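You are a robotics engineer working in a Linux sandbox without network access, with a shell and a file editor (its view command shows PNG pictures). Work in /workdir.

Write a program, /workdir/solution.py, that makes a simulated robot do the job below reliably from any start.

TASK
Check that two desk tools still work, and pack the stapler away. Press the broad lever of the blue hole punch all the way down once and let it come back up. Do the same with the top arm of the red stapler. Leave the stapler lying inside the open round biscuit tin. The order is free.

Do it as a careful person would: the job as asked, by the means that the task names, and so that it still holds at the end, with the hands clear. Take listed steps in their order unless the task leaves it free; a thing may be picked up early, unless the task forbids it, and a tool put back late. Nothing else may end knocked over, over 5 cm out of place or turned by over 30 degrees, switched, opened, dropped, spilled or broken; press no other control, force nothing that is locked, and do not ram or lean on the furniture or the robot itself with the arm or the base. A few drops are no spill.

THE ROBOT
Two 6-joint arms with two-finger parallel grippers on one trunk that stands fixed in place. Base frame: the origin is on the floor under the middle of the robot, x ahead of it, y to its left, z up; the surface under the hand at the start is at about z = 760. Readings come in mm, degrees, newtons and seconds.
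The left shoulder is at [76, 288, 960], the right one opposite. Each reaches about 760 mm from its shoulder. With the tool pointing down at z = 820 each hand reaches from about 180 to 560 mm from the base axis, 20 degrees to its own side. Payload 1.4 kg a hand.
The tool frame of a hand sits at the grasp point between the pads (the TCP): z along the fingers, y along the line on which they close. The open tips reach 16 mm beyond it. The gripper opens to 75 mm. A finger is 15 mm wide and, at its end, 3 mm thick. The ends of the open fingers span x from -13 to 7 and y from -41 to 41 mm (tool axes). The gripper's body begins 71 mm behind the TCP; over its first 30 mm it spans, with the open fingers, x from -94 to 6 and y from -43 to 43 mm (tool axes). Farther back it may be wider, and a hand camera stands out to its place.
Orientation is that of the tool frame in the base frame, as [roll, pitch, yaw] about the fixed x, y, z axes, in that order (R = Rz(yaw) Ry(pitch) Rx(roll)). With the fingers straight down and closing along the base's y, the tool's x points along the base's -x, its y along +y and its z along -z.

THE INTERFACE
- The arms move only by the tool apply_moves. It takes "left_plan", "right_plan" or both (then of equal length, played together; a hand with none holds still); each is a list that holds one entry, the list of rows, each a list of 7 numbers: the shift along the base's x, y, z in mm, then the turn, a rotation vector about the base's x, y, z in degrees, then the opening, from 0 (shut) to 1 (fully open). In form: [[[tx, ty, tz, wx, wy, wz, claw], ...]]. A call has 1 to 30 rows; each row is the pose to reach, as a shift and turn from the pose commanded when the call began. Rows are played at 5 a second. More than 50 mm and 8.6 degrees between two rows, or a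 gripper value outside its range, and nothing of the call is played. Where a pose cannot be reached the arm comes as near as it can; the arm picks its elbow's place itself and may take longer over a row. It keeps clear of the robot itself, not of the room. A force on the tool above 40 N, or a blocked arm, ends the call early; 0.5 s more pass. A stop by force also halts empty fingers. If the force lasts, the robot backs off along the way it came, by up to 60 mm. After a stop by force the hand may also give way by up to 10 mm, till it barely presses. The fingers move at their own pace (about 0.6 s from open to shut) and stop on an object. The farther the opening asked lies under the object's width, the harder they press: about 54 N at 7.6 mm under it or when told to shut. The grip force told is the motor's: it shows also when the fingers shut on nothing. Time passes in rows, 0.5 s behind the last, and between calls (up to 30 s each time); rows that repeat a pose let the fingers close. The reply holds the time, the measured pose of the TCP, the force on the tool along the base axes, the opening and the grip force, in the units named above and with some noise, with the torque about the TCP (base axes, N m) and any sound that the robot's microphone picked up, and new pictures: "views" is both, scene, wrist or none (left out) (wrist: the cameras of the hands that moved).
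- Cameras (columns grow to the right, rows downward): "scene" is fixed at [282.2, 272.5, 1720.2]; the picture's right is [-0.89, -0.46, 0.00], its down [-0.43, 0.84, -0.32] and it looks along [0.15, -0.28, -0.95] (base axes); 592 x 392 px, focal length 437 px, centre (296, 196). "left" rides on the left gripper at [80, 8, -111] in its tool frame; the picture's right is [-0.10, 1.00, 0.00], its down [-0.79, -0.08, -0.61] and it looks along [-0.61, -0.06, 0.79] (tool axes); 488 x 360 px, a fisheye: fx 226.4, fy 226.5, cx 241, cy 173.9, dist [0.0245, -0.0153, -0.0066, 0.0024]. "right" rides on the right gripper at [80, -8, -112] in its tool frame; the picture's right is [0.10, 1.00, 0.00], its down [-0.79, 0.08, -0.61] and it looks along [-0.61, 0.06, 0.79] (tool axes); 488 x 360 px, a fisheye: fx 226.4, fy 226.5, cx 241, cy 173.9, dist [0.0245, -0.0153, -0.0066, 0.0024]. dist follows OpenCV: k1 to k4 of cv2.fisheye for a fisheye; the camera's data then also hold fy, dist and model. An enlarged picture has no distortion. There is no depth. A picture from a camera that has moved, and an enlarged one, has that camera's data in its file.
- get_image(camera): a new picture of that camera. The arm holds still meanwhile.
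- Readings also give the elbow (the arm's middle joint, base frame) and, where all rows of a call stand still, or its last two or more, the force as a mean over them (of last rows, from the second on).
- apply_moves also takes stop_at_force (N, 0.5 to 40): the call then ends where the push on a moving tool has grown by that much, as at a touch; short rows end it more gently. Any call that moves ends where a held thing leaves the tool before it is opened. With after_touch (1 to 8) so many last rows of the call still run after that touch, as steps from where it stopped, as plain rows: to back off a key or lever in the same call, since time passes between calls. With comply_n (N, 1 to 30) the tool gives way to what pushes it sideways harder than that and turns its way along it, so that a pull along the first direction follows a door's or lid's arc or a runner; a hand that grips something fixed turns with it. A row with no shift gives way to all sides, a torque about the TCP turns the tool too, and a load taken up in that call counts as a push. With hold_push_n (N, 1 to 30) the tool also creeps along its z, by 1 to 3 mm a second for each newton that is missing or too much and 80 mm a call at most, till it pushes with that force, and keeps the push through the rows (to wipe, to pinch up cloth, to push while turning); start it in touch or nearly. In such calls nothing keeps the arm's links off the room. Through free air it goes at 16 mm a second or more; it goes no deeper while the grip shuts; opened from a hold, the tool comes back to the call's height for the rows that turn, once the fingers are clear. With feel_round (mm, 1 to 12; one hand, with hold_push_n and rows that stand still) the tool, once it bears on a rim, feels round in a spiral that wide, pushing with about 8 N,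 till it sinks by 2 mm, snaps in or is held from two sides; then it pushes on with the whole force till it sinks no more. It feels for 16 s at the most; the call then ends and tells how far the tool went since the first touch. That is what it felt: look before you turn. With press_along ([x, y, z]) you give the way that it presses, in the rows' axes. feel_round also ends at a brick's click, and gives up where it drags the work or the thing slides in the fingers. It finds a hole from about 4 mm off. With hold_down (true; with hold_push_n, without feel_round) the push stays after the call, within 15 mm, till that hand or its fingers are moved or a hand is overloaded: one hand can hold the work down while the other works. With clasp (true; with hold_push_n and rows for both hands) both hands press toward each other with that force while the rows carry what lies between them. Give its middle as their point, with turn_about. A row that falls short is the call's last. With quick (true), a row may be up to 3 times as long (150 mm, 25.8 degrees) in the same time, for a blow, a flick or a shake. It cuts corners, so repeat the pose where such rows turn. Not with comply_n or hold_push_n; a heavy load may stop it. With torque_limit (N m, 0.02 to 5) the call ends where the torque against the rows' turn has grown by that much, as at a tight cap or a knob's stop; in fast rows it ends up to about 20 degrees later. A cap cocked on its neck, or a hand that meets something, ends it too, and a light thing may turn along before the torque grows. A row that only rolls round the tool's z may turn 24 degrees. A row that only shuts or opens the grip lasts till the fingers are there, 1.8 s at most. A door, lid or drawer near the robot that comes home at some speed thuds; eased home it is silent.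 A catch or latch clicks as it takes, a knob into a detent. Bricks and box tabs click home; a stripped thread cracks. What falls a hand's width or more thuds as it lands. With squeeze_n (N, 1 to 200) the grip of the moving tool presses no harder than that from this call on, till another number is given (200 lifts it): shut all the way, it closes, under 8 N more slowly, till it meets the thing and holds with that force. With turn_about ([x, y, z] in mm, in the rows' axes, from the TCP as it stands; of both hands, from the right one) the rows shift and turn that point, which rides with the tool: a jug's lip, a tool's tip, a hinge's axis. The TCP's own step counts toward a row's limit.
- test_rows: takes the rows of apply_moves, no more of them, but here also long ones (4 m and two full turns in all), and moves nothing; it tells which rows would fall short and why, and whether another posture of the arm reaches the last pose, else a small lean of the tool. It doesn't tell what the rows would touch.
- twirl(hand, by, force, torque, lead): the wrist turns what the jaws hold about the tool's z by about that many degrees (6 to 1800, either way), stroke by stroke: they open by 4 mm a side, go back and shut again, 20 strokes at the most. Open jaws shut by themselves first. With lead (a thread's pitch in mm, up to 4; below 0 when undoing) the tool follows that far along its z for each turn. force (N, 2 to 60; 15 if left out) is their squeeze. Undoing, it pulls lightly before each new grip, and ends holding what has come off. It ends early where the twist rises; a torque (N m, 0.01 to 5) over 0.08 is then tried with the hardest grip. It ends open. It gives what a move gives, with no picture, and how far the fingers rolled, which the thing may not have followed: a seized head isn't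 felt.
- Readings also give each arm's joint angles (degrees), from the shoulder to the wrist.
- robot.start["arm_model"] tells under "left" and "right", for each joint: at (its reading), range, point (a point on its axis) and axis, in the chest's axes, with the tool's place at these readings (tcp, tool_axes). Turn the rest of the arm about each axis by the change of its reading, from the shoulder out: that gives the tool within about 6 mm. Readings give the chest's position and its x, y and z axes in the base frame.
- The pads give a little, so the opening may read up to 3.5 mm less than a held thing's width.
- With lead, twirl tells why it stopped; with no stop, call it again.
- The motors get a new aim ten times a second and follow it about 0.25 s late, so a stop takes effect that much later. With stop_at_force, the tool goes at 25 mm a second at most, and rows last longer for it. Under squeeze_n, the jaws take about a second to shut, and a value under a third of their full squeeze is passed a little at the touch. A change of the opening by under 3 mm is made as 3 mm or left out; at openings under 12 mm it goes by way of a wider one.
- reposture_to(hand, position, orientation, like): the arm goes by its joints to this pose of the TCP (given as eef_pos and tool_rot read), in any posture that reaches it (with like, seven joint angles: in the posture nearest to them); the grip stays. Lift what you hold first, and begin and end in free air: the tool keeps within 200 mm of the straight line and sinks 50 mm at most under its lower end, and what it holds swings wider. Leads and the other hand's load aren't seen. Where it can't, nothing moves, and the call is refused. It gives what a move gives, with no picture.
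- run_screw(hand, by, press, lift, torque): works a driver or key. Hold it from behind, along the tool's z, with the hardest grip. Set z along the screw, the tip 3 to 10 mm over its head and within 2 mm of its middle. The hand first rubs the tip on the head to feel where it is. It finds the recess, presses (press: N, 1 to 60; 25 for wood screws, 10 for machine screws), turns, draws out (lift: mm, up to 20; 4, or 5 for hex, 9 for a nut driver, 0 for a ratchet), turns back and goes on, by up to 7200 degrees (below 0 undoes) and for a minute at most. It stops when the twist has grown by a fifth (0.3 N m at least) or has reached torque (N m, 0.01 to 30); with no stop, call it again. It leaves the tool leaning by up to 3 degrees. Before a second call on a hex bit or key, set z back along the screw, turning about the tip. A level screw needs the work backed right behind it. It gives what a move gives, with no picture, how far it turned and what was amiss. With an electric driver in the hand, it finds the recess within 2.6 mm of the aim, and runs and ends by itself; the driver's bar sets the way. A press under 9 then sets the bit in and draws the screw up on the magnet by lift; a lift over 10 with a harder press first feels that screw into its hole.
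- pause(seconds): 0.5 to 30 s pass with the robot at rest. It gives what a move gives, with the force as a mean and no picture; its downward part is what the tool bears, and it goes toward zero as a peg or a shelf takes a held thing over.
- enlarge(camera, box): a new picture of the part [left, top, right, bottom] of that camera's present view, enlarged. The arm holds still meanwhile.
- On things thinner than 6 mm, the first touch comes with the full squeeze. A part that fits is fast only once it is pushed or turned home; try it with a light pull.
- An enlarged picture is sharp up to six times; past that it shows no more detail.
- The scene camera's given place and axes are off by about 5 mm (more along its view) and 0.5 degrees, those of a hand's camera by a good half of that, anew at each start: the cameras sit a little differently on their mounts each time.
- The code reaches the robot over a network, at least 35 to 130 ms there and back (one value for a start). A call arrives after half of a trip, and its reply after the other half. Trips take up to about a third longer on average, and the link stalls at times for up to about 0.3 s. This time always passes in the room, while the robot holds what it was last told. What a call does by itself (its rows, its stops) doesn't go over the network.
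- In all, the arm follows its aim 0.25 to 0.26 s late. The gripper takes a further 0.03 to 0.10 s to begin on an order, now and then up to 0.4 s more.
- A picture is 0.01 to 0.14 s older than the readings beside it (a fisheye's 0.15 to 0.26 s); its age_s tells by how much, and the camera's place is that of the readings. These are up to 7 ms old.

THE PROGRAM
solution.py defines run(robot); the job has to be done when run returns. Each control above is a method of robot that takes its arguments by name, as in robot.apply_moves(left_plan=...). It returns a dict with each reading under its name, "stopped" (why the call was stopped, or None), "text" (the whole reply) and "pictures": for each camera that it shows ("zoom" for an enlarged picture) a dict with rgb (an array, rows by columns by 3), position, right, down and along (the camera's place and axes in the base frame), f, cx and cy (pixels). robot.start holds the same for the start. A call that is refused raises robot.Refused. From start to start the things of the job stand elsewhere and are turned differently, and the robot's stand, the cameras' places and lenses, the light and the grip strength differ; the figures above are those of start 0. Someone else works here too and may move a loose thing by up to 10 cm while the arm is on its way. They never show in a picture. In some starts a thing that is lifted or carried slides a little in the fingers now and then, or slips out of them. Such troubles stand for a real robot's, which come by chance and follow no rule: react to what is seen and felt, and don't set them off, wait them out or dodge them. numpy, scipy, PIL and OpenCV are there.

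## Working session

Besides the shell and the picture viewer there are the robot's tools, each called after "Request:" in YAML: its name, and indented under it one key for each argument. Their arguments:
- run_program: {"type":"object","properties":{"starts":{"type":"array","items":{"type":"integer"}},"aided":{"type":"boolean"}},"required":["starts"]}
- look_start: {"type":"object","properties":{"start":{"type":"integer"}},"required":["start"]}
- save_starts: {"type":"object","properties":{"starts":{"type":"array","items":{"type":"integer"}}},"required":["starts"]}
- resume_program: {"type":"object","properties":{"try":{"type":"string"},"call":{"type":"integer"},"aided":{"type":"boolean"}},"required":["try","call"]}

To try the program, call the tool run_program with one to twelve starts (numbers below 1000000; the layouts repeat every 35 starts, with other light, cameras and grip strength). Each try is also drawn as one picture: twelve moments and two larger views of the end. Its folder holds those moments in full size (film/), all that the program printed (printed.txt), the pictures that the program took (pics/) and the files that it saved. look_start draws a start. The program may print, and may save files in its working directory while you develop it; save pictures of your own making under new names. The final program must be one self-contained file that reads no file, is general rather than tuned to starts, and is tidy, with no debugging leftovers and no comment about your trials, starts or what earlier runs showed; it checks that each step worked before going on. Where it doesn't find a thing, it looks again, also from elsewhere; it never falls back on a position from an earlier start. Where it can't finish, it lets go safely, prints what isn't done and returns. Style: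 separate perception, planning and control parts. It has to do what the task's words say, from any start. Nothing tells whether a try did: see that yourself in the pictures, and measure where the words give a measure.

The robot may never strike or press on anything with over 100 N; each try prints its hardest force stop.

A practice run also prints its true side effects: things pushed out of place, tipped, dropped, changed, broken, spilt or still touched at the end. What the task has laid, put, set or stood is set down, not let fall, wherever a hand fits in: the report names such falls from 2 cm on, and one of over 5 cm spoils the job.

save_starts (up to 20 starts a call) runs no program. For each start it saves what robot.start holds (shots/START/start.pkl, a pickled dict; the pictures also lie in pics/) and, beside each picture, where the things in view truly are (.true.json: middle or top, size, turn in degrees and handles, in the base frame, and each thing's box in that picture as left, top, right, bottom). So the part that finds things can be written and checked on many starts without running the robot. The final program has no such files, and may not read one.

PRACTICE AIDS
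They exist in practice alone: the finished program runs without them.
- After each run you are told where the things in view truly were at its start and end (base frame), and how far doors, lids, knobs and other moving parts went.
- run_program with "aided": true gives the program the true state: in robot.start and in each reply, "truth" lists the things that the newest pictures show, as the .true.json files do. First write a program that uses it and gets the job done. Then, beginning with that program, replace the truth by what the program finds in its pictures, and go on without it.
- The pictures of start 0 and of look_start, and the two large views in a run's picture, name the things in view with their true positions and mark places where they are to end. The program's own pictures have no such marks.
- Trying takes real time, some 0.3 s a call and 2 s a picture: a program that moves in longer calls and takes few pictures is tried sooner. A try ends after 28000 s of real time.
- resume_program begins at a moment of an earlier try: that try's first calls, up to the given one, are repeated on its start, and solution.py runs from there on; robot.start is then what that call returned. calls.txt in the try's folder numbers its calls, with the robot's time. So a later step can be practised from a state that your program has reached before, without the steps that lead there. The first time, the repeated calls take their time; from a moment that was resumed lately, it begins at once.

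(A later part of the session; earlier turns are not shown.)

View /workdir/dev/m1.png

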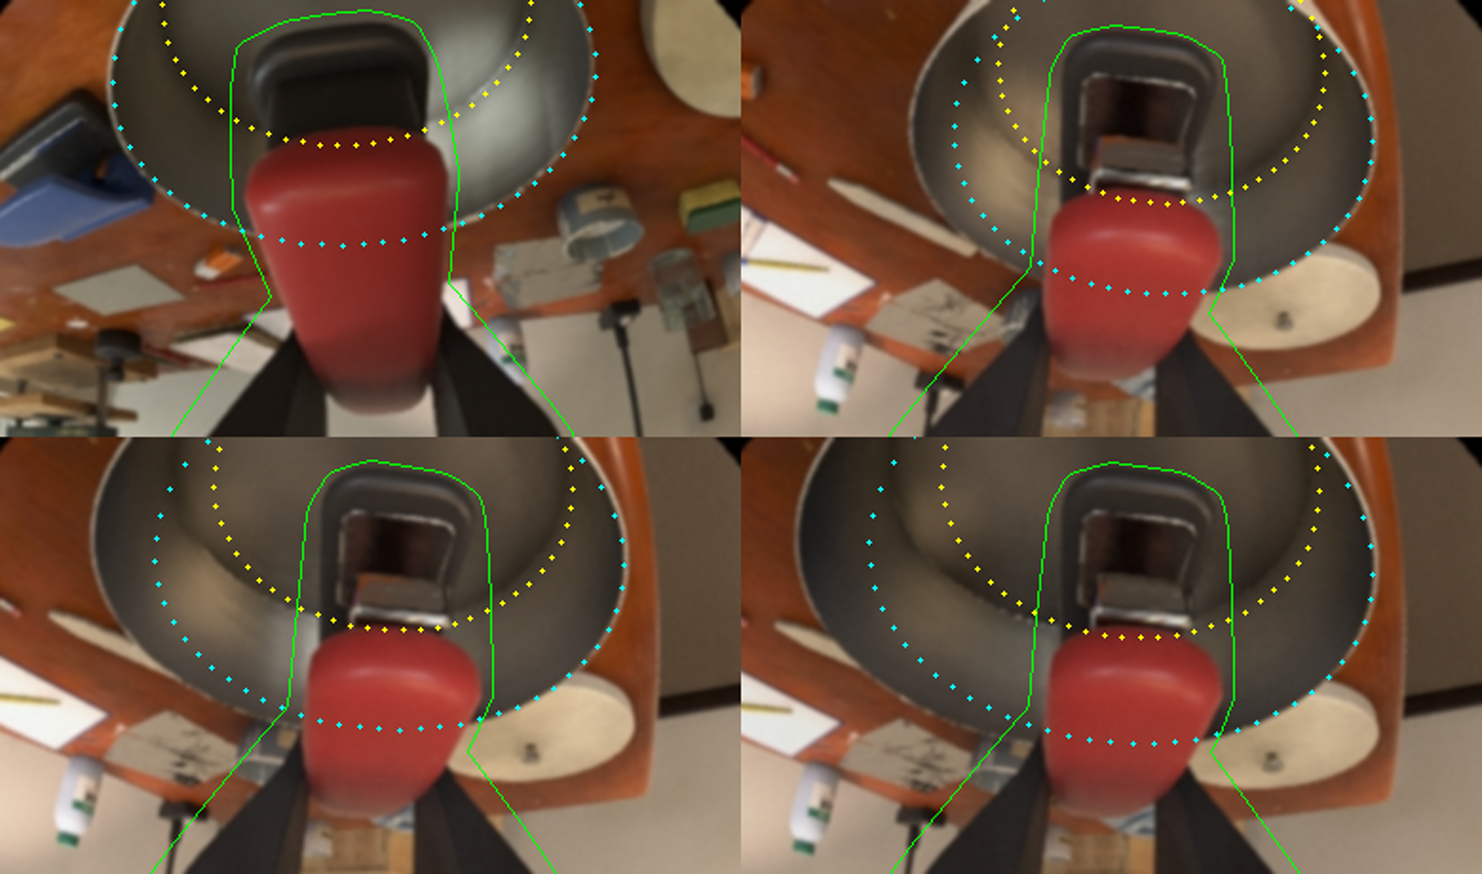

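```bash
cd /workdir && wc -l src/*.py && cat src/a_common.py src/d1_arm.py
```

```text
  115 src/a_common.py
  143 src/b1_view.py
  326 src/b2_find.py
  106 src/c1_chain.py
  192 src/c2_plan.py
  141 src/d1_arm.py
  278 src/d2_job.py
 1301 total
"""Test the hole punch and the stapler, and leave the stapler in the biscuit tin.

The scene camera finds the things; a hand's camera then finds them again from
close by, relative to the fingers, just before each touch. Where no single arm
reaches both the stapler and the tin, one arm sets it down for the other.
Lengths are in mm, angles in degrees, forces in N; poses are 4 x 4 matrices.
"""
from contextlib import suppress
from dataclasses import dataclass, replace
from itertools import product

import cv2
import numpy as np
from scipy import ndimage
from scipy.optimize import least_squares
from scipy.spatial.transform import Rotation

HANDS = ("left", "right")
TABLE_Z = 760.0
FULL_OPENING = 75.0
TIN_RADIUS, TIN_HEIGHT, TIN_FLOOR = 97.5, 85.0, 4.0
WORK_AREA = np.array([[170.0, -620.0], [790.0, 620.0]])  # least and greatest x and y


class Trouble(Exception):
    """A step of the job did not work."""


# =============================================================================
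# Geometry
# =============================================================================

def euler(order, *angles):
    angles = np.stack(np.broadcast_arrays(*angles), -1).astype(float)
    turns = Rotation.from_euler(order, angles.reshape(-1, len(order)), degrees=True)
    return turns.as_matrix().reshape(angles.shape[:-1] + (3, 3))


def turn_matrix(vector):
    vector = np.asarray(vector, float)
    turns = Rotation.from_rotvec(vector.reshape(-1, 3), degrees=True)
    return turns.as_matrix().reshape(vector.shape[:-1] + (3, 3))


def turn_between(start, end):
    """The rotation vector, about the base axes, from one pose to another."""
    turn = end[..., :3, :3] @ np.swapaxes(start[..., :3, :3], -1, -2)
    return Rotation.from_matrix(turn).as_rotvec(degrees=True)


def make_pose(position, rotation=np.eye(3)):
    position = np.asarray(position, float)
    pose = np.zeros(np.broadcast_shapes(position.shape[:-1], rotation.shape[:-2]) + (4, 4))
    pose[..., :3, :3], pose[..., :3, 3], pose[..., 3, 3] = rotation, position, 1.0
    return pose


def table_pose(x, y, yaw=0.0, height=0.0):
    position = np.stack(np.broadcast_arrays(x, y, TABLE_Z + height), -1)
    return make_pose(position, euler("Z", yaw))


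def tool_pose(position, heading, tilt):
    """Fingers down, then leant by `tilt` toward `heading`; they close across it."""
    return make_pose(position, euler("ZY", heading, 180.0 - np.asarray(tilt)))


def place_of(pose):
    return pose[..., :3, 3]


def yaw_of(pose):
    return np.degrees(np.arctan2(pose[..., 1, 0], pose[..., 0, 0]))


def wrapped(angle):
    return (angle + 180.0) % 360.0 - 180.0


def shifted(pose, shift):
    return make_pose(place_of(pose) + shift, pose[..., :3, :3])


def raised(pose, height):
    return shifted(pose, np.multiply.outer(height, [0.0, 0.0, 1.0]))


def backed(pose, height):
    """A hand's pose drawn back along its fingers until it is `height` higher."""
    return shifted(pose, height * pose[:3, 2] / pose[2, 2])


def turned(pose, vector):
    return make_pose(place_of(pose), turn_matrix(vector) @ pose[..., :3, :3])


def transform(pose, points):
    return np.asarray(points) @ np.swapaxes(pose[..., :3, :3], -1, -2) + pose[..., None, :3, 3]


def distance(one, other):
    return np.linalg.norm(place_of(one) - place_of(other), axis=-1)


def between(start, end, count=25):
    """Poses on the straight way from one pose to another, both included."""
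    share = np.linspace(0.0, 1.0, count)[:, None]
    line = shifted(start, share * (place_of(end) - place_of(start)))
    return turned(line, share * turn_between(start, end))


def unit(vectors):
    return vectors / (np.linalg.norm(vectors, axis=-1, keepdims=True) + 1e-9)


# =============================================================================
# Control
# =============================================================================

ROWS_PER_SECOND = 5
ROWS_PER_CALL = 22
TRAVEL_Z = TABLE_Z + 170.0
STAPLER_WEIGHT = 3.0
FAST, STEADY, GENTLE = 210.0, 110.0, 50.0  # mm/s


def paced(way, speed):
    """One pose for each row along closely spaced poses, starting and ending softly."""
    turns = turn_between(way[:-1], way[1:])
    shifts = np.diff(place_of(way), axis=0)
    lengths = np.maximum(np.linalg.norm(shifts, axis=1) * ROWS_PER_SECOND / speed,
                         np.linalg.norm(turns, axis=1) / min(8.0, speed / 15.0)) + 1e-6
    marks = np.concatenate([[0.0], np.cumsum(lengths)])
    paces = np.array([0.4, *[1.0] * int(marks[-1]), 0.5, 0.15])
    stations = np.interp(np.cumsum(paces) / paces.sum() * marks[-1], marks, np.arange(len(way)))
    index = np.minimum(stations.astype(int), len(way) - 2)
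    share = (stations - index)[:, None]
    return turned(shifted(way[index], share * shifts[index]), share * turns[index])


class Arm:
    """Moves one arm with soft joints, and keeps its last command and readings."""

    def __init__(self, robot, hand):
        self.robot, self.hand = robot, hand
        self.chain = Chain(robot.start["arm_model"][hand], np.array(robot.start["chest position"]))
        self.reply = robot.start
        self.target = self.aim = self.pose  # where the hand is wanted, and the command for that
        self.aimed_opening = min(self.opening, FULL_OPENING)
        self.lift = 0.0  # the upward force that the hand exerts
        self.lead = np.zeros(6)  # by how much the command leads each joint against friction
        self.offset, self.twist = np.zeros(3), np.zeros(3)  # of the readings against the layout

    @property
    def pose(self):
        rotation = euler("xyz", *self.reply[f"{self.hand}_tool_rot"])
        return make_pose(self.reply[f"{self.hand}_eef_pos"], rotation)

    @property
    def pivot(self):
        return make_pose(place_of(self.pose))

    @property
    def opening(self):
        return self.reply[f"{self.hand}_opening"]

    @property
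    def grips(self):
        return self.aimed_opening == 0.0 and self.opening > 20.0

    @property
    def upward_force(self):
        return self.reply[f"{self.hand}_force"][2]

    def view(self):
        self.reply = self.robot.pause(seconds=0.5)
        view = View(self.robot.get_image(camera=self.hand)["pictures"][self.hand])
        view.hide(finger_parts(self.opening), self.pose)
        return view

    def align(self, sighting):
        """Take over what the hand's camera has shown about the errors of the readings."""
        self.offset = sighting.change[:3]
        self.twist = euler("Z", -self.chain.bearing(place_of(self.pose))) @ sighting.change[3:]

    def corrected(self, pose):
        """What the arm reads when its hand is truly at a pose in the layout."""
        twist = euler("Z", self.chain.bearing(place_of(pose))) @ self.twist
        return turned(shifted(pose, self.offset), twist)

    def play(self, aims, **options):
        """Command one row for each pose."""
        for first in range(0, len(aims), ROWS_PER_CALL):
            part = aims[first:first + ROWS_PER_CALL]
            rows = np.column_stack([place_of(part) - place_of(self.aim), turn_between(self.aim, part),
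                                    np.full(len(part), self.aimed_opening / FULL_OPENING)])
            self.reply = self.robot.apply_moves(**{f"{self.hand}_plan": [rows.tolist()]}, **options)
            self.aim = part[-1]
            if self.reply["stopped"] or "out of reach" in self.reply["text"]:
                self.target = self.aim = self.pose
                self.lift, self.lead = 0.0, np.zeros(6)
                raise Trouble(f"the {self.hand} arm stopped: {self.reply['stopped'] or 'out of reach'}")

    def set_opening(self, opening, rows=4, **options):
        self.aimed_opening = opening
        self.play(np.array([self.aim] * rows), **options)

    def follow(self, way, speed, lift=None):
        """Go along closely spaced poses, while the hand's upward force changes to `lift`."""
        way = self.chain.within_reach(way)
        lifts = np.linspace(self.lift, self.lift if lift is None else lift, len(way))
        angles = self.chain.angles(way)
        aims = self.chain.pose(angles + self.lead + lifts[:, None] * self.chain.give(angles))
        self.play(paced(np.concatenate([[self.aim], aims]), speed))
        self.target, self.lift = way[-1], lifts[-1]

    def line_to(self, pose, speed=STEADY, lift=None):
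        self.follow(between(self.target, pose), speed, lift)

    def travel_to(self, pose, speed=FAST):
        """Go up, over everything on the table, and down to a pose."""
        up, down = (self.chain.within_reach(between(end, raised(end, max(0.0, TRAVEL_Z - end[2, 3]))))
                    for end in (self.target, pose))
        self.lead = np.zeros(6)
        self.follow(np.concatenate([up, self.chain.joint_way(up[-1], down[-1]), down[::-1]]), speed)

    def settle_at(self, pose, speed=STEADY):
        """Go straight to a pose and make up for the joints' friction."""
        for _ in range(3):
            self.line_to(pose, speed)
            miss = place_of(pose) - place_of(self.pose)
            note("  miss", miss, self.lead)
            if (np.abs(miss) < [2.0, 2.0, 3.5]).all():
                return
            lag = self.chain.angles(self.target) - self.chain.angles(self.pose)
            self.lead = np.clip(self.lead + 0.8 * lag, -2.5, 2.5)
        if np.linalg.norm(miss) > 18.0:
            raise Trouble(f"something is in the {self.hand} hand's way")

    def withdraw(self):
        """Let go, and rise until the hand hangs free, whatever the last command was."""
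        if self.grips:
            with suppress(Trouble, self.robot.Refused):
                self.set_opening(FULL_OPENING)
        for _ in range(6):
            if self.pose[2, 3] < TRAVEL_Z - 40.0:
                with suppress(Trouble, self.robot.Refused):
                    self.line_to(raised(self.target, 50.0))

    def park(self):
        """Fold the arm to its own side, out of the scene camera's view of the work."""
        rest = self.chain.pose([np.sign(self.chain.base[1]) * 40.0, 0.0, 92.0, 70.0, 0.0, 0.0])
        if distance(self.target, rest) > 30.0:
            self.travel_to(rest)
```

```bash
cd /workdir && cat src/d2_job.py
```

```text
class Approach:
    """Guides a hand to a resting tool by its camera, and notices if the tool is moved."""

    STAYED_PUT = 14.0  # two sightings of a tool that has not moved lie closer than this

    def __init__(self, arm, placed, leeway):
        self.arm, self.placed, self.leeway = arm, placed, leeway
        self.seen = Sighting(NO_CHANGE, placed.pose, 0.0)

    def look(self, expected, change, limit):
        seen = sight_tool(self.arm.view(), expected, self.arm.pivot, RESTING_SPREAD, change)
        if (seen is None or np.linalg.norm((seen.change - change)[:2]) > limit
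                or abs(seen.change[5]) > self.leeway / 4):
            raise Trouble(f"the {self.placed.tool.name} is not where it was")
        return seen

    def hover(self, target, height, opening=CLEAR_OPENING):
        """Bring the open hand to `height` above a target. Returns the target as the arm reads it."""
        self.arm.set_opening(opening)
        self.arm.travel_to(backed(target, height + 15.0))
        for limit in (self.leeway, self.STAYED_PUT):
            self.seen = self.look(self.placed, self.seen.change, limit)
            self.arm.align(self.seen)
            self.arm.settle_at(backed(self.arm.corrected(target), height))
        return self.arm.corrected(target)

    def confirm(self):
        self.look(Placed(self.placed.tool, self.seen.pose), NO_CHANGE, self.STAYED_PUT)

    def lever_is_up(self):
        view, down = self.arm.view(), replace(self.placed, tool=self.placed.tool.pressed())
        up, down = (sight_tool(view, placed, self.arm.pivot, RESTING_SPREAD, self.seen.change)
                    for placed in (self.placed, down))
        return down is None or (up is not None and down.misfit > 0.8 * up.misfit)


def push_lever(arm, placed, touch):
    """Push harder step by step until the lever is at its stop, then let it up.

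    Returns whether it was heard or felt to go its whole way.
    """
    motions = placed.pose @ placed.tool.lever_motion(np.linspace(0.0, 1.0, 9))
    arc = transform(motions, [placed.tool.press_point])[:, 0]
    arc -= arc[0]
    stroke = -arc[-1, 2]

    def push(force, depth):
        shift = [*(np.interp(depth, -arc[:, 2], arc[:, axis]) for axis in (0, 1)), -depth]
        arm.line_to(shifted(touch, shift), GENTLE, lift=-force)
        return touch[2, 3] - arm.pose[2, 3]

    depth, heard, felt = push(2.0, 0.0), False, False
    for force in np.linspace(6.0, GREATEST_PUSH, 7):
        depth = push(force, min(depth, stroke + 10.0))
        note("  push", force, depth, np.array(arm.reply[arm.hand + "_force"]), (place_of(arm.pose) - place_of(touch))[:2], turn_between(touch, arm.pose), TRUTH(placed.tool))
        if heard or depth > stroke + 22.0:
            break
        heard = depth > 0.5 * stroke and "thud" in arm.reply["text"]
        felt = depth > stroke and arm.upward_force > GREATEST_PUSH - 7.0
    push(0.0, 0.0)
    return heard or felt


class Carry:
    """Takes the stapler, carries it and sets it down, watching how it sits in the fingers."""

    def __init__(self, arm, layout, transfer):
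        self.arm, self.layout, self.transfer = arm, layout, transfer
        self.stapler = layout.stapler.tool
        self.grip = self.first_grip = transfer.grip

    def run(self, leeway):
        self.take(leeway)
        origin = self.arm.pose @ np.linalg.inv(self.grip)
        try:
            self.bring()
            if self.transfer.into_tin:
                self.enter_tin()
            self.set_down(self.hand_at(self.transfer.goal))
        except Trouble as trouble:
            note("TROUBLE in carry", trouble, self.arm.opening, TRUTH(None))
            self.put_back(origin @ self.grip)
            raise

    def take(self, leeway):
        arm, upright = self.arm, self.stapler.upright
        approach = Approach(arm, self.layout.stapler, leeway)
        target = approach.hover(self.layout.stapler.pose @ self.grip, 55.0,
                                CLEAR_OPENING if upright else FULL_OPENING)
        arm.settle_at(target, GENTLE)
        approach.confirm()
        # A hard grip on a stapler that lies on its side would work its lever.
        arm.set_opening(44.0 if upright else 60.0, rows=2)
        arm.set_opening(0.0, rows=5, squeeze_n=200 if upright else 18)
        note("closed", arm.opening, place_of(arm.pose) - place_of(target), turn_between(target, arm.pose))
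        self.check_grip()
        self.first_grip = self.grip
        arm.lift, arm.lead = STAPLER_WEIGHT, np.zeros(6)

    def check_grip(self):
        """See how the stapler sits in the fingers now. Returns the view past it."""
        view, hand = self.arm.view(), self.arm.pose
        if not self.arm.grips:
            raise Trouble("the stapler is not in the fingers")
        view.hide([finger_sections(self.arm.opening).reshape(-1, 3)], hand)
        planned = Placed(self.stapler, hand @ np.linalg.inv(self.transfer.grip), on_table=False)
        seen = sight_tool(view, planned, hand, HELD_SPREAD)
        if seen is None:
            raise Trouble("the stapler does not sit well in the fingers")
        self.grip = np.linalg.inv(seen.pose) @ hand
        note("held", place_of(self.grip) - place_of(self.transfer.grip), self.arm.opening, TRUTH(None))
        view.hide([self.stapler.corners], seen.pose)
        return view

    def hand_at(self, poses):
        return self.arm.corrected(carrying_poses(self.arm.chain, self.stapler, poses, self.grip))

    def lift_to(self, pose, speed):
        """Lift the stapler over its old place, and make sure that enough of it is in the fingers."""
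        self.arm.settle_at(self.hand_at(pose), speed)
        self.check_grip()
        if self.grip[2, 3] > self.first_grip[2, 3] + 10.0:
            raise Trouble("the stapler has slid down in the fingers")

    def bring(self):
        way = plan_carry(self.arm.chain, self.layout, self.transfer)
        lifted = raised(self.layout.stapler.pose, LOW_CARRY)
        self.lift_to(lifted, GENTLE)
        if distance(lifted, way[0]) > 1.0:
            self.lift_to(way[0], STEADY)
        self.arm.follow(self.hand_at(way), STEADY)
        self.arm.settle_at(self.hand_at(way[-1]))

    def enter_tin(self):
        """Centre the stapler over the tin, and lower it past the rim while the tin stays put."""
        arm, change = self.arm, NO_CHANGE
        for height in (HIGH_CARRY - 10.0, TIN_HEIGHT + 12.0, 45.0):
            seen = sight_tin(self.check_grip(), self.layout.tin, arm.pivot, change)
            if seen is None or (change.any() and np.linalg.norm((seen.change - change)[:2]) > 15.0):
                raise Trouble("the tin is not where it was")
            change = seen.change
            arm.offset = change[:3]
            arm.settle_at(self.hand_at(raised(self.transfer.goal, height)), GENTLE)
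        self.check_grip()

    def set_down(self, rest):
        """Lower the stapler until the surface bears it, then release it and rise."""
        arm = self.arm
        arm.settle_at(raised(rest, 14.0), GENTLE)
        stalls = 0
        while stalls < 2:
            height = arm.pose[2, 3] - rest[2, 3]
            if height < -35.0:
                raise Trouble("nothing bears the stapler")
            arm.line_to(raised(rest, height - 8.0), GENTLE, lift=STAPLER_WEIGHT - 4.0 * stalls)
            stalls = stalls + 1 if arm.pose[2, 3] - rest[2, 3] > height - 3.0 else 0
            note("  lower", height, arm.pose[2, 3] - rest[2, 3], arm.upward_force, TRUTH(None))
        arm.line_to(raised(rest, height), GENTLE, lift=0.0)
        width = arm.opening
        arm.set_opening(width + 9.0, rows=3)
        arm.set_opening(min(width + 24.0, FULL_OPENING), rows=2)
        note("released", TRUTH(None))
        arm.line_to(raised(rest, 70.0), 70.0)

    def put_back(self, rest):
        """Return the stapler to where it was taken, if it is still in the fingers."""
        self.arm.set_opening(0.0)
        if self.arm.grips:
            if np.linalg.norm((place_of(rest) - place_of(self.arm.pose))[:2]) > 25.0:
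                self.arm.travel_to(raised(rest, 2 * LOW_CARRY), STEADY)
            self.set_down(rest)


class Job:
    """Carries out the task, checking each step and repeating those that fail."""

    ATTEMPTS = 7

    def __init__(self, robot):
        self.robot = robot
        self.arms = {hand: Arm(robot, hand) for hand in HANDS}
        self.chains = {hand: arm.chain for hand, arm in self.arms.items()}
        self.came_back = {}  # for each tool that has been pressed

    def close_up(self, scene, kind):
        """Locate a tool in an enlarged part of the scene picture."""
        patch = patch_anywhere(scene, kind)
        if patch is None:
            return None
        middle = np.argwhere(patch).mean(0)[::-1]
        half = 110.0 * scene.scale_at(scene.at_height(middle, 45.0))
        box = np.concatenate([np.maximum(middle - half, 0), np.minimum(middle + half, scene.size)])
        reply = self.robot.enlarge(camera="scene", box=box.astype(int).tolist())
        return locate_tool(View(reply["pictures"]["zoom"]), kind)

    def lookouts(self):
        """Views of the table from above, by each hand's camera in turn."""
        for arm in self.arms.values():
            for pose in plan_lookouts(arm.chain):
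                arm.travel_to(pose)
                yield arm.view()
            arm.park()

    def survey(self):
        """Find the things with the scene camera, and with the hands' cameras those it misses."""
        self.park()
        scene = View(self.robot.get_image(camera="scene")["pictures"]["scene"])
        punch, stapler, tin = self.close_up(scene, PUNCH), self.close_up(scene, STAPLER), locate_tin(scene)
        views = self.lookouts()
        while punch is None or stapler is None or tin is None:
            view = next(views, None)
            if view is None:
                raise Trouble("the hole punch, the stapler or the tin is nowhere to be seen")
            punch = punch or locate_tool(view, PUNCH)
            stapler = stapler or locate_tool(view, STAPLER)
            tin = locate_tin(view) if tin is None else tin
        self.park()
        note("survey", [np.r_[p[:2, 3], yaw_of(p)] for p in (punch.pose, stapler.pose, tin)], stapler.tool.upright)
        return Layout(scene, punch, stapler, tin)

    def park(self):
        for arm in self.arms.values():
            arm.park()

    def press(self, kind, leeway):
        """Press a tool's lever, unless that has been done. Returns whether it came back up."""
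        if kind not in self.came_back:
            layout = self.survey()
            placed = layout.punch if kind is PUNCH else layout.stapler
            hand, touch = plan_press(self.chains, layout, placed)
            arm = self.arms[hand]
            approach = Approach(arm, placed, leeway)
            touch = approach.hover(touch, 25.0)
            arm.set_opening(PRESS_OPENING)
            arm.settle_at(raised(touch, 10.0), GENTLE)
            approach.confirm()
            if not push_lever(arm, placed, touch):
                raise Trouble(f"the {kind.name} did not go all the way down")
            self.came_back[kind] = True
            arm.line_to(raised(touch, 45.0))
            arm.set_opening(CLEAR_OPENING)
            self.came_back[kind] = approach.lever_is_up()
        return self.came_back[kind]

    def pack(self, leeway):
        """Move the stapler until it is seen in the tin."""
        for _ in range(4):
            layout = self.survey()
            if layout.stapler_in_tin():
                return True
            transfer = plan_transfer(self.chains, layout)
            Carry(self.arms[transfer.hand], layout, transfer).run(leeway)
        raise Trouble("the stapler is still not in the tin")

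    def attempt(self, step, *arguments):
        """Try a step a few times, trusting the hand's camera more each time."""
        for failures in range(self.ATTEMPTS):
            try:
                return step(*arguments, leeway=36.0 + 7.0 * failures)
            except (Trouble, self.robot.Refused) as trouble:
                print(f"Setback: {trouble}.")
                note("SETBACK", trouble)
                for arm in self.arms.values():
                    arm.withdraw()
        return False


def run(robot):
    job = Job(robot)
    results = {
        "pressing the hole punch and letting it come back up": job.attempt(job.press, PUNCH),
        "pressing the stapler and letting it come back up": job.attempt(job.press, STAPLER),
        "putting the stapler into the tin": job.attempt(job.pack),
    }
    with suppress(Trouble, robot.Refused):
        job.park()
    undone = [step for step, done in results.items() if not done]
    print("Not done: " + "; ".join(undone) + "." if undone else "Done.")
```

```bash
cd /workdir && cat src/b1_view.py src/b2_find.py
```

```text
# =============================================================================
# Perception
# =============================================================================

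class View:
    """A picture with its camera model and colour classes."""

    def __init__(self, picture):
        self.origin = np.array(picture["position"], float)
        self.axes = np.array([picture[name] for name in ("right", "down", "along")], float)
        self.focal = np.array([picture["f"], picture.get("fy", picture["f"])])
        self.centre = np.array([picture["cx"], picture["cy"]]) - 0.5
        self.fisheye = picture.get("model") == "fisheye"
        if self.fisheye:
            self.angles = np.linspace(0.0, 1.7, 200)
            self.radii = self.angles * np.polyval([*picture["dist"][::-1], 1.0], self.angles**2)
        self.rgb = cv2.GaussianBlur(np.asarray(picture["rgb"], np.float32) / 255, (0, 0), 0.8)
        self.size = np.array(self.rgb.shape[1::-1])
        self.hidden = np.zeros(self.rgb.shape[:2], bool)
        self.contrast = cv2.morphologyEx(np.sqrt(self.rgb), cv2.MORPH_GRADIENT, disc(2)).sum(-1)

        hue, saturation, self.brightness = cv2.split(cv2.cvtColor(self.rgb, cv2.COLOR_RGB2HSV))
        hue, chroma = wrapped(hue), saturation * self.brightness
        self.masks = {
            "red": (hue > -25) & (hue < 11) & (saturation > 0.3) & (chroma > 0.12),
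            "blue": (hue > -165) & (hue < -105) & (saturation > 0.18) & (chroma > 0.07),
            "wood": (hue >= 11) & (hue < 38) & (saturation > 0.5) & (chroma > 0.1),
        }

    def pixels(self, points):
        local = (np.asarray(points) - self.origin) @ self.axes.T
        if not self.fisheye:
            return self.centre + self.focal * local[..., :2] / local[..., 2:]
        angle = np.arctan2(np.linalg.norm(local[..., :2], axis=-1), local[..., 2])
        radius = np.interp(angle, self.angles, self.radii)
        return self.centre + self.focal * unit(local[..., :2]) * radius[..., None]

    def rays(self, pixels):
        flat = (np.asarray(pixels, float) - self.centre) / self.focal
        radius = np.linalg.norm(flat, axis=-1, keepdims=True)
        angle = np.interp(radius, self.radii, self.angles) if self.fisheye else np.arctan(radius)
        return np.concatenate([unit(flat) * np.sin(angle), np.cos(angle)], -1) @ self.axes

    def at_height(self, pixels, height):
        """Where the pixels' rays meet the level `height` above the table."""
        rays = self.rays(pixels)
        drop = TABLE_Z + height - self.origin[2]
        return self.origin + rays * drop / np.minimum(rays[..., 2:], -0.02)

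    def sample(self, image, points, outside=0.0):
        """The values of an image of this view at points in the room."""
        pixels = np.moveaxis(self.pixels(points), -1, 0)[::-1]
        return ndimage.map_coordinates(np.asarray(image, np.float32), pixels, order=1, cval=outside)

    def shows(self, points):
        return self.sample(self.hidden, points, outside=1.0) == 0.0

    def crisp(self, border):
        """Those pixels of a border that lie on an edge, and not where a colour fades into glare."""
        contrast = ndimage.map_coordinates(self.contrast, border.T[::-1], order=1)
        return border[contrast >= 0.4 * np.percentile([0.0, *contrast], 60)]

    def scale_at(self, point):
        """Pixels per mm."""
        return self.focal[0] / np.linalg.norm(point - self.origin)

    def hide(self, parts, pose):
        """Leave out the pixels in which known convex parts block the view."""
        self.hidden |= grown(silhouette(self, parts, pose), 6)


def disc(radius):
    return cv2.getStructuringElement(cv2.MORPH_ELLIPSE, (2 * int(radius) + 1,) * 2)


def opened(mask, radius):
    return cv2.morphologyEx(mask.astype(np.uint8), cv2.MORPH_OPEN, disc(radius)) > 0


def grown(mask, radius):
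    return cv2.dilate(mask.astype(np.uint8), disc(radius)) > 0


def without_specks(mask, least_area):
    labels, _ = ndimage.label(mask)
    return mask & (np.bincount(labels.ravel())[labels] >= least_area)


def border_pixels(mask, usable, most=250):
    """Points halfway between usable pixels inside and outside a mask."""
    across = np.argwhere((mask[:, 1:] != mask[:, :-1]) & usable[:, 1:]) + [0.0, 0.5]
    down = np.argwhere((mask[1:] != mask[:-1]) & usable[1:]) + [0.5, 0.0]
    points = np.concatenate([across, down])[:, ::-1]
    return np.random.default_rng(0).permutation(points)[:most]


def mirrored(half):
    half = np.array(half, float)
    return np.concatenate([half, half * [1, -1, 1]])


def slab(length, width, radius, height):
    """Corners of a plate with rounded corners that lies on the table."""
    arc = np.radians([0, 45, 90])
    corner = np.column_stack([np.cos(arc), np.sin(arc)]) * radius + [length / 2, width / 2] - radius
    return mirrored([(side * x, y, z) for x, y in corner for side in (1, -1) for z in (1, height)])


def outline_gaps(parts, pose, origin, rays):
    """How far each ray passes outside (+) or inside (-) the outline of convex parts."""
    reach = np.linalg.norm(transform(pose, parts[0]).mean(0) - origin)
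    gaps = []
    for part in parts:
        corners = transform(pose, part) - origin
        ahead = unit(unit(corners).mean(0))
        side = unit(np.cross(ahead, np.eye(3)[np.abs(ahead).argmin()]))
        flat = corners @ np.array([side, np.cross(ahead, side)]).T / (corners @ ahead)[:, None]
        ring = corners[cv2.convexHull(flat.astype(np.float32), returnPoints=False)[:, 0]]
        gaps.append((rays @ unit(np.cross(np.roll(ring, -1, 0), ring)).T).max(1))
    return reach * np.min(gaps, axis=0)


def silhouette(view, parts, pose):
    """The pixels that convex parts cover."""
    mask = np.zeros(view.size[::-1], np.uint8)
    for part in parts:
        corners = transform(pose, part)
        points = ((corners + corners[:, None]) / 2).reshape(-1, 3)
        cv2.fillConvexPoly(mask, cv2.convexHull(view.pixels(points).round().astype(np.int32)), 1)
    return mask > 0


def finger_sections(opening):
    """Corners of cuts through the two fingers from tip to root, in the tool frame."""
    cuts = [(15, -8, 3), (-3, -17, 6), (-20, -28, 12), (-40, -45, 20), (-60, -90, 26)]
    return np.array([[[(x, side * (opening / 2 + y), z) for x in (back, 7) for y in (0, thickness)]
                      for z, back, thickness in cuts] for side in (1, -1)])


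def finger_parts(opening):
    sections = finger_sections(opening)
    return np.concatenate([sections[:, :-1], sections[:, 1:]], axis=2).reshape(-1, 8, 3)

@dataclass(frozen=True, eq=False)
class DeskTool:
    """A lever tool as convex parts; x points to the lever's free end, z up from its foot."""

    name: str
    colour: str
    painted: list  # the coloured parts, the lever first
    foot: np.ndarray
    hinge: np.ndarray
    swing: float  # how far the lever goes down
    press_point: np.ndarray
    upright: bool = True

    @property
    def corners(self):
        return np.concatenate([*self.painted, self.foot])

    def lever_motion(self, share):
        """What moves the lever down by a share of its whole way."""
        return make_pose(self.hinge, euler("Y", share * self.swing)) @ make_pose(-self.hinge)

    def pressed(self):
        lever = transform(self.lever_motion(1.0), self.painted[0])
        return replace(self, painted=[lever, *self.painted[1:]])


STAPLER_BACK = mirrored([(-64.5, 10.5, 42), (-0.5, 10.5, 56), (37.5, 9.5, 58.5), (62.5, 9, 57.5)])
STAPLER_FLANKS = mirrored([
    (-71.5, 9, 26.5), (-72, 9, 37), (-67, 17, 29), (-68, 16.5, 35.5), (-1, 18.5, 41), (5.5, 17.5, 50.5),
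    (43.5, 17.5, 45.5), (39, 18, 51), (63.5, 15, 46), (62, 15.5, 52), (68.5, 7, 45), (68, 6, 54)])

STAPLER = DeskTool(
    name="stapler", colour="red", painted=[np.concatenate([STAPLER_BACK, STAPLER_FLANKS])],
    foot=slab(150, 38, 11, 6.5), hinge=np.array([-59.0, 0.0, 24.0]), swing=9.0,
    press_point=np.array([46.0, 0.0, 57.0]))

PUNCH = DeskTool(
    name="hole punch", colour="blue",
    painted=[mirrored([(-32.5, 53, 33.5), (-31, 51, 35.5), (3, 53, 58), (-1, 54.5, 48),
                       (44.5, 53, 70), (45.5, 53, 60.5), (48, 26.5, 70.5), (49.5, 29.5, 59),
                       (20.5, 30, 69.5)]),
             mirrored([(-43, 51, 11), (-44.5, 51, 30.5), (-38, 47, 37), (1, 52, 13.5),
                       (-5, 51, 35.5)])],
    foot=slab(105, 115, 9, 10), hinge=np.array([-29.0, 0.0, 34.0]), swing=16.0,
    press_point=np.array([34.0, 0.0, 71.0]))


def toppled_stapler(side):
    """What shows of the stapler when it lies on its side."""
    fall = make_pose([0, 26 * side, 19], euler("X", 90 * side))
    flank = np.array([(-75.5, 7, 26), (-70, 13, 38.5), (-65.5, 16.5, 29.5), (60, 16.5, 46),
                      (67.5, 6, 42.5), (68.5, 10, 53)]) * [1, side, 1]
    return replace(STAPLER, painted=[transform(fall, np.concatenate([STAPLER_BACK, flank]))],
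                   foot=transform(fall, STAPLER.foot), upright=False)


WAYS_TO_LIE = {PUNCH: [PUNCH], STAPLER: [STAPLER, toppled_stapler(1), toppled_stapler(-1)]}


@dataclass
class Placed:
    """A tool where it stands, lies or is held."""

    tool: DeskTool
    pose: np.ndarray
    on_table: bool = True


@dataclass
class Sighting:
    """Where a picture shows a thing, against a guess."""

    change: np.ndarray  # a shift, then a rotation vector about a pivot
    pose: np.ndarray
    misfit: float


WORST_MISFIT, WORST_CLOSE_MISFIT = 1.6, 2.2  # from close by, glare spoils more of an outline
NO_CHANGE = np.zeros(6)
RESTING_SPREAD = np.array([20.0, 20.0, 6.0, 2.0, 2.0, 6.0])  # likely changes, in base axes
HELD_SPREAD = np.array([8.0, 3.0, 10.0, 1.0, 2.0, 1.5])  # in tool axes


def displaced(pose, pivot, change):
    motion = make_pose([0, 0, 0], turn_matrix(change[3:])) @ make_pose(change[:3])
    return pivot @ motion @ np.linalg.inv(pivot) @ pose


def solve(gaps, change, spread, tolerance):
    """The change that closes most gaps, ignores those far beyond tolerance and stays likely."""
    def errors(values):
        gap = gaps(values) / tolerance
        return np.concatenate([0.5 * np.sign(gap) * np.sqrt(np.log1p(gap**2)), values / spread])
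    return least_squares(errors, change, x_scale=np.minimum(spread, 5.0), max_nfev=25,
                         ftol=1e-3).x


def colour_patches(view, tool, scale):
    """Masks of the largest patches of a tool's colour, without thin streaks."""
    mask = ndimage.binary_fill_holes(~opened(~opened(view.masks[tool.colour], 1), max(1, 3 * scale)))
    labels, count = ndimage.label(opened(mask, max(2, 6 * scale)))
    order = 1 + np.argsort(-np.bincount(labels.ravel(), minlength=count + 1)[1:])
    return [grown(labels == label, 3 * scale) & mask for label in order[:5]]


def patch_anywhere(view, tool):
    """The patch on the table that has a tool's colour and about its size, or None."""
    for patch in colour_patches(view, tool, view.scale_at(view.at_height(view.size / 2, 45.0))):
        middle = view.at_height(np.argwhere(patch).mean(0)[::-1], 45.0)
        size = patch.sum() / view.scale_at(middle)**2 / np.ptp(tool.foot, axis=0)[:2].prod()
        if 0.25 < size < 1.8 and (middle[:2] > WORK_AREA[0]).all() and (middle[:2] < WORK_AREA[1]).all():
            return patch
    return None


def patch_near(view, tool, pose):
    """The patch that has a tool's colour, and about its place and size at a pose; or None."""
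    scale = view.scale_at(place_of(pose))
    expected = silhouette(view, tool.painted, pose)
    nearby = ndimage.distance_transform_edt(~expected) < 25.0 * scale
    for patch in colour_patches(view, tool, scale):
        if nearby[patch].any() and 0.3 * (expected & ~view.hidden).sum() < patch.sum() < 3 * expected.sum():
            return patch
    return None


def fit_tool(view, patch, guess, pivot, spread, change):
    """Fit a tool's model to the outlines of its coloured patch and of its foot on the wood.

    The misfit is the mean distance left between the outlines.
    """
    tool = guess.tool
    outlines = [(tool.painted, view.rays(view.crisp(border_pixels(patch, ~view.hidden))))]

    def gaps(values):
        pose = displaced(guess.pose, pivot, values)
        return np.concatenate([outline_gaps(parts, pose, view.origin, rays) for parts, rays in outlines])

    for tolerance in (2.5,) if change.any() else (12.0, 2.5):
        change = solve(gaps, change, spread, tolerance)
    if guess.on_table:
        pose = displaced(guess.pose, pivot, change)
        scale = view.scale_at(place_of(pose))
        around = grown(silhouette(view, [tool.foot], pose), 7 * scale) & ~grown(patch, 2 + scale)
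        wood = without_specks(opened(view.masks["wood"], 1), (25 * scale)**2)
        outlines.append(([tool.foot], view.rays(border_pixels(wood, around & ~view.hidden, most=120))))
    change = solve(gaps, change, spread, 1.0)
    misfit = np.minimum(np.abs([4.0, *gaps(change)]), 4.0).mean() + 0.004 * ((change / spread)**2).sum()
    return Sighting(change, displaced(guess.pose, pivot, change), misfit)


def onto_table(view, pose, height=0.0):
    """Slide a pose along the line of sight until it is `height` above the table."""
    return make_pose(view.at_height(view.pixels(place_of(pose)), height), pose[:3, :3])


def locate_tool(view, kind):
    """A tool that rests anywhere in the picture, or None."""
    patch = patch_anywhere(view, kind)
    if patch is None:
        return None
    pixels = np.argwhere(patch)[:, ::-1]
    _, (length, width), angle = cv2.minAreaRect(view.at_height(pixels, 45.0)[:, :2].astype(np.float32))
    yaws = angle + 90.0 * (width > length) + np.arange(0, 360, 180 if kind is STAPLER else 90)
    slant = 3.0 if view.fisheye else 0.6
    spread = np.array([30.0, 30.0, 10.0, slant, slant, 20.0])
    best, least = None, WORST_MISFIT
    for tool, yaw in product(WAYS_TO_LIE[kind], yaws):
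        middle = np.concatenate(tool.painted).mean(0)
        x, y, _ = view.at_height(pixels.mean(0), middle[2])
        guess = Placed(tool, table_pose(x, y, yaw) @ make_pose(-middle * [1, 1, 0]))
        seen = fit_tool(view, patch, guess, table_pose(x, y), spread, NO_CHANGE)
        note("  locate", tool.name, seen.misfit)
        if seen.misfit < least:
            pose = onto_table(view, seen.pose)
            best, least = Placed(tool, table_pose(*pose[:2, 3], yaw_of(pose))), seen.misfit
    return best


def sight_tool(view, expected, pivot, spread, change=NO_CHANGE):
    """Where a hand's camera sees a tool that is expected at a pose, or None."""
    patch = patch_near(view, expected.tool, displaced(expected.pose, pivot, change))
    if patch is None:
        return None
    seen = fit_tool(view, patch, expected, pivot, spread, change)
    note("sight", expected.tool.name, seen.change, seen.misfit)
    return seen if seen.misfit < WORST_CLOSE_MISFIT else None


def plan_grid(low, high, step, height=0.0):
    """Points on a level above the table, indexed by x and y."""
    x, y = np.meshgrid(*(np.arange(a, b, step) for a, b in zip(low, high)), indexing="ij")
    return np.stack([x, y, np.full_like(x, TABLE_Z + height)], -1)


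def spokes(count):
    angles = np.linspace(0.0, 2 * np.pi, count, endpoint=False)
    return np.column_stack([np.cos(angles), np.sin(angles), np.zeros(count)])


def rim_candidates(view, low, high, height, count):
    """Middles of circles of the tin's size that have an edge all round and no wood inside."""
    step, border = 3.0, 36
    grid = plan_grid(low - step * border, high + step * border, step, height)
    colours = np.stack([view.sample(plane, grid) for plane in cv2.split(view.rgb)], -1)
    metal = 1.0 - view.sample(view.masks["wood"], grid, outside=1.0)

    def at(image, offset):
        i, j = border + np.round(offset[:2] / step).astype(int)
        return image[i:i + image.shape[0] - 2 * border, j:j + image.shape[1] - 2 * border]

    def contrast(point, way):
        return np.abs(at(colours, point + way) - at(colours, point - way)).sum(-1)

    score = 0.0
    for spoke in spokes(60):
        rim, along = TIN_RADIUS * spoke, np.cross(spoke, [0, 0, 1])
        edge = np.clip((contrast(rim, 5 * spoke) - contrast(rim, 5 * along)) / 0.15, 0, 1)
        score = score + edge * at(metal, rim - 8 * spoke) * at(metal, 0.6 * rim)
    score = ndimage.gaussian_filter(score, 0.7)
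    peaks = np.argwhere(score == ndimage.maximum_filter(score, 7))
    best = peaks[np.argsort(-score[tuple(peaks.T)])[:count]]
    return at(grid, np.zeros(2))[tuple(best.T)]


def fit_rim(view, guess, pivot, spread, change):
    """Fit the tin's rim to the edges near it. The misfit is the share of the rim not found."""
    ways = spokes(120)
    rim = TIN_RADIUS * ways + [0.0, 0.0, TIN_HEIGHT]

    def gaps(values):
        inverse = np.linalg.inv(displaced(guess, pivot, values))
        origin, slopes = transform(inverse, [view.origin])[0], rays @ inverse[:3, :3].T
        hits = origin + slopes * (TIN_HEIGHT - origin[2]) / slopes[:, 2:]
        return np.hypot(hits[:, 0], hits[:, 1]) - TIN_RADIUS

    for span in (12.0, 7.0, 5.0):
        steps = np.arange(-span, span, 0.5)
        lines = transform(displaced(guess, pivot, change), rim[:, None] + steps[:, None] * ways[:, None])
        colours = np.stack([view.sample(plane, lines) for plane in cv2.split(view.rgb)], -1)
        slope = np.abs(ndimage.gaussian_filter1d(colours, 2.0, axis=1, order=1)).sum(-1)
        clear = view.shows(lines).all(1) & (slope.max(1) > 0.008)
        rays = unit(lines[np.arange(len(rim)), slope.argmax(1)] - view.origin)[clear]
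        change = solve(gaps, change, spread, span / 4)
    found = (np.abs(gaps(change)) < 1.2).sum() / len(rim)
    return Sighting(change, displaced(guess, pivot, change), 1.0 - found)


def looks_like_lid(view, pose):
    """Whether a round thing has a light and even face; the open tin's inside is shaded."""
    face = transform(raised(pose, TIN_HEIGHT), np.concatenate([r * spokes(r) for r in range(5, 86, 5)]))
    dark, middle, light = np.percentile(view.sample(view.rgb[..., 1], face[view.shows(face)]), [5, 50, 95])
    return middle > 1.15 * np.median(view.brightness[view.masks["wood"]]) and light - dark < 0.45 * middle


def locate_tin(view):
    """The pose of the open tin anywhere in the picture, or None."""
    slant = 3.0 if view.fisheye else 0.5
    spread = np.array([10.0, 10.0, 10.0, slant, slant, 0.1])
    best, least = None, 0.6
    for x, y, _ in rim_candidates(view, *WORK_AREA, TIN_HEIGHT, count=5):
        guess = table_pose(x, y)
        seen = fit_rim(view, guess, raised(guess, TIN_HEIGHT), spread, NO_CHANGE)
        if seen.misfit < least and not looks_like_lid(view, seen.pose):
            rim = onto_table(view, raised(seen.pose, TIN_HEIGHT), TIN_HEIGHT)
            best, least = table_pose(*rim[:2, 3]), seen.misfit
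    note("  locate tin", least)
    return best


def sight_tin(view, expected, pivot, change=NO_CHANGE):
    """Where a hand's camera sees the tin that is expected at a pose, or None."""
    middle = expected[:2, 3]
    starts = [change] if change.any() else [
        np.array([x - middle[0], y - middle[1], rise, 0.0, 0.0, 0.0]) for rise in (-10.0, 0.0, 10.0)
        for x, y, _ in rim_candidates(view, middle - 50, middle + 50, TIN_HEIGHT + rise, count=2)]
    spread = np.array([20.0, 20.0, 7.0, 2.5, 2.5, 0.1])
    seen = min((fit_rim(view, expected, pivot, spread, start) for start in starts),
               key=lambda fit: fit.misfit)
    note("sight tin", seen.change, seen.misfit)
    return seen if seen.misfit < 0.72 else None


class TableMap:
    """Distances to the table's edge and to whatever else lies on it."""

    STEP = 3.0

    def __init__(self, view, known):
        """`known` masks the things whose shapes are dealt with elsewhere."""
        grid = plan_grid(*WORK_AREA, self.STEP)
        wood = view.sample(view.masks["wood"], grid) > 0.5
        labels, count = ndimage.label(opened(~opened(~wood, 2), 7))
        if count == 0:
            raise Trouble("the table is not in sight")
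        areas = np.bincount(labels.ravel())[1:]
        wide = np.isin(labels, 1 + np.flatnonzero(areas > 0.2 * areas.max()))
        top = np.zeros(wood.shape, np.uint8)
        cv2.fillConvexPoly(top, cv2.convexHull(np.argwhere(wide)[:, ::-1].astype(np.int32)), 1)
        clutter = opened((top > 0) & ~wood & (view.sample(known, grid) < 0.5), 2)
        self.to_edge = self.STEP * (ndimage.distance_transform_edt(top)
                                    - ndimage.distance_transform_edt(1 - top))
        self.to_clutter = self.STEP * ndimage.distance_transform_edt(~clutter)

    def least(self, distances, points):
        """The least value of one of the distance maps under each set of points."""
        cells = np.moveaxis((points[..., :2] - WORK_AREA[0]) / self.STEP, -1, 0)
        return ndimage.map_coordinates(distances, cells, order=1, mode="nearest").min(-1)


class Layout:
    """Where the things of the job are, and where the table is bare."""

    def __init__(self, scene, punch, stapler, tin):
        self.punch, self.stapler, self.tin = punch, stapler, tin
        wall = np.concatenate([TIN_RADIUS * spokes(24) + [0, 0, z] for z in (0.0, TIN_HEIGHT)])
        known = silhouette(scene, [wall], tin)
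        for placed in (punch, stapler):
            known |= silhouette(scene, [placed.tool.corners], placed.pose)
        self.table = TableMap(scene, grown(known, 3))

    def stapler_in_tin(self):
        corners = transform(self.stapler.pose, self.stapler.tool.corners) - place_of(self.tin)
        return np.hypot(corners[:, 0], corners[:, 1]).max() < TIN_RADIUS + 10.0
```

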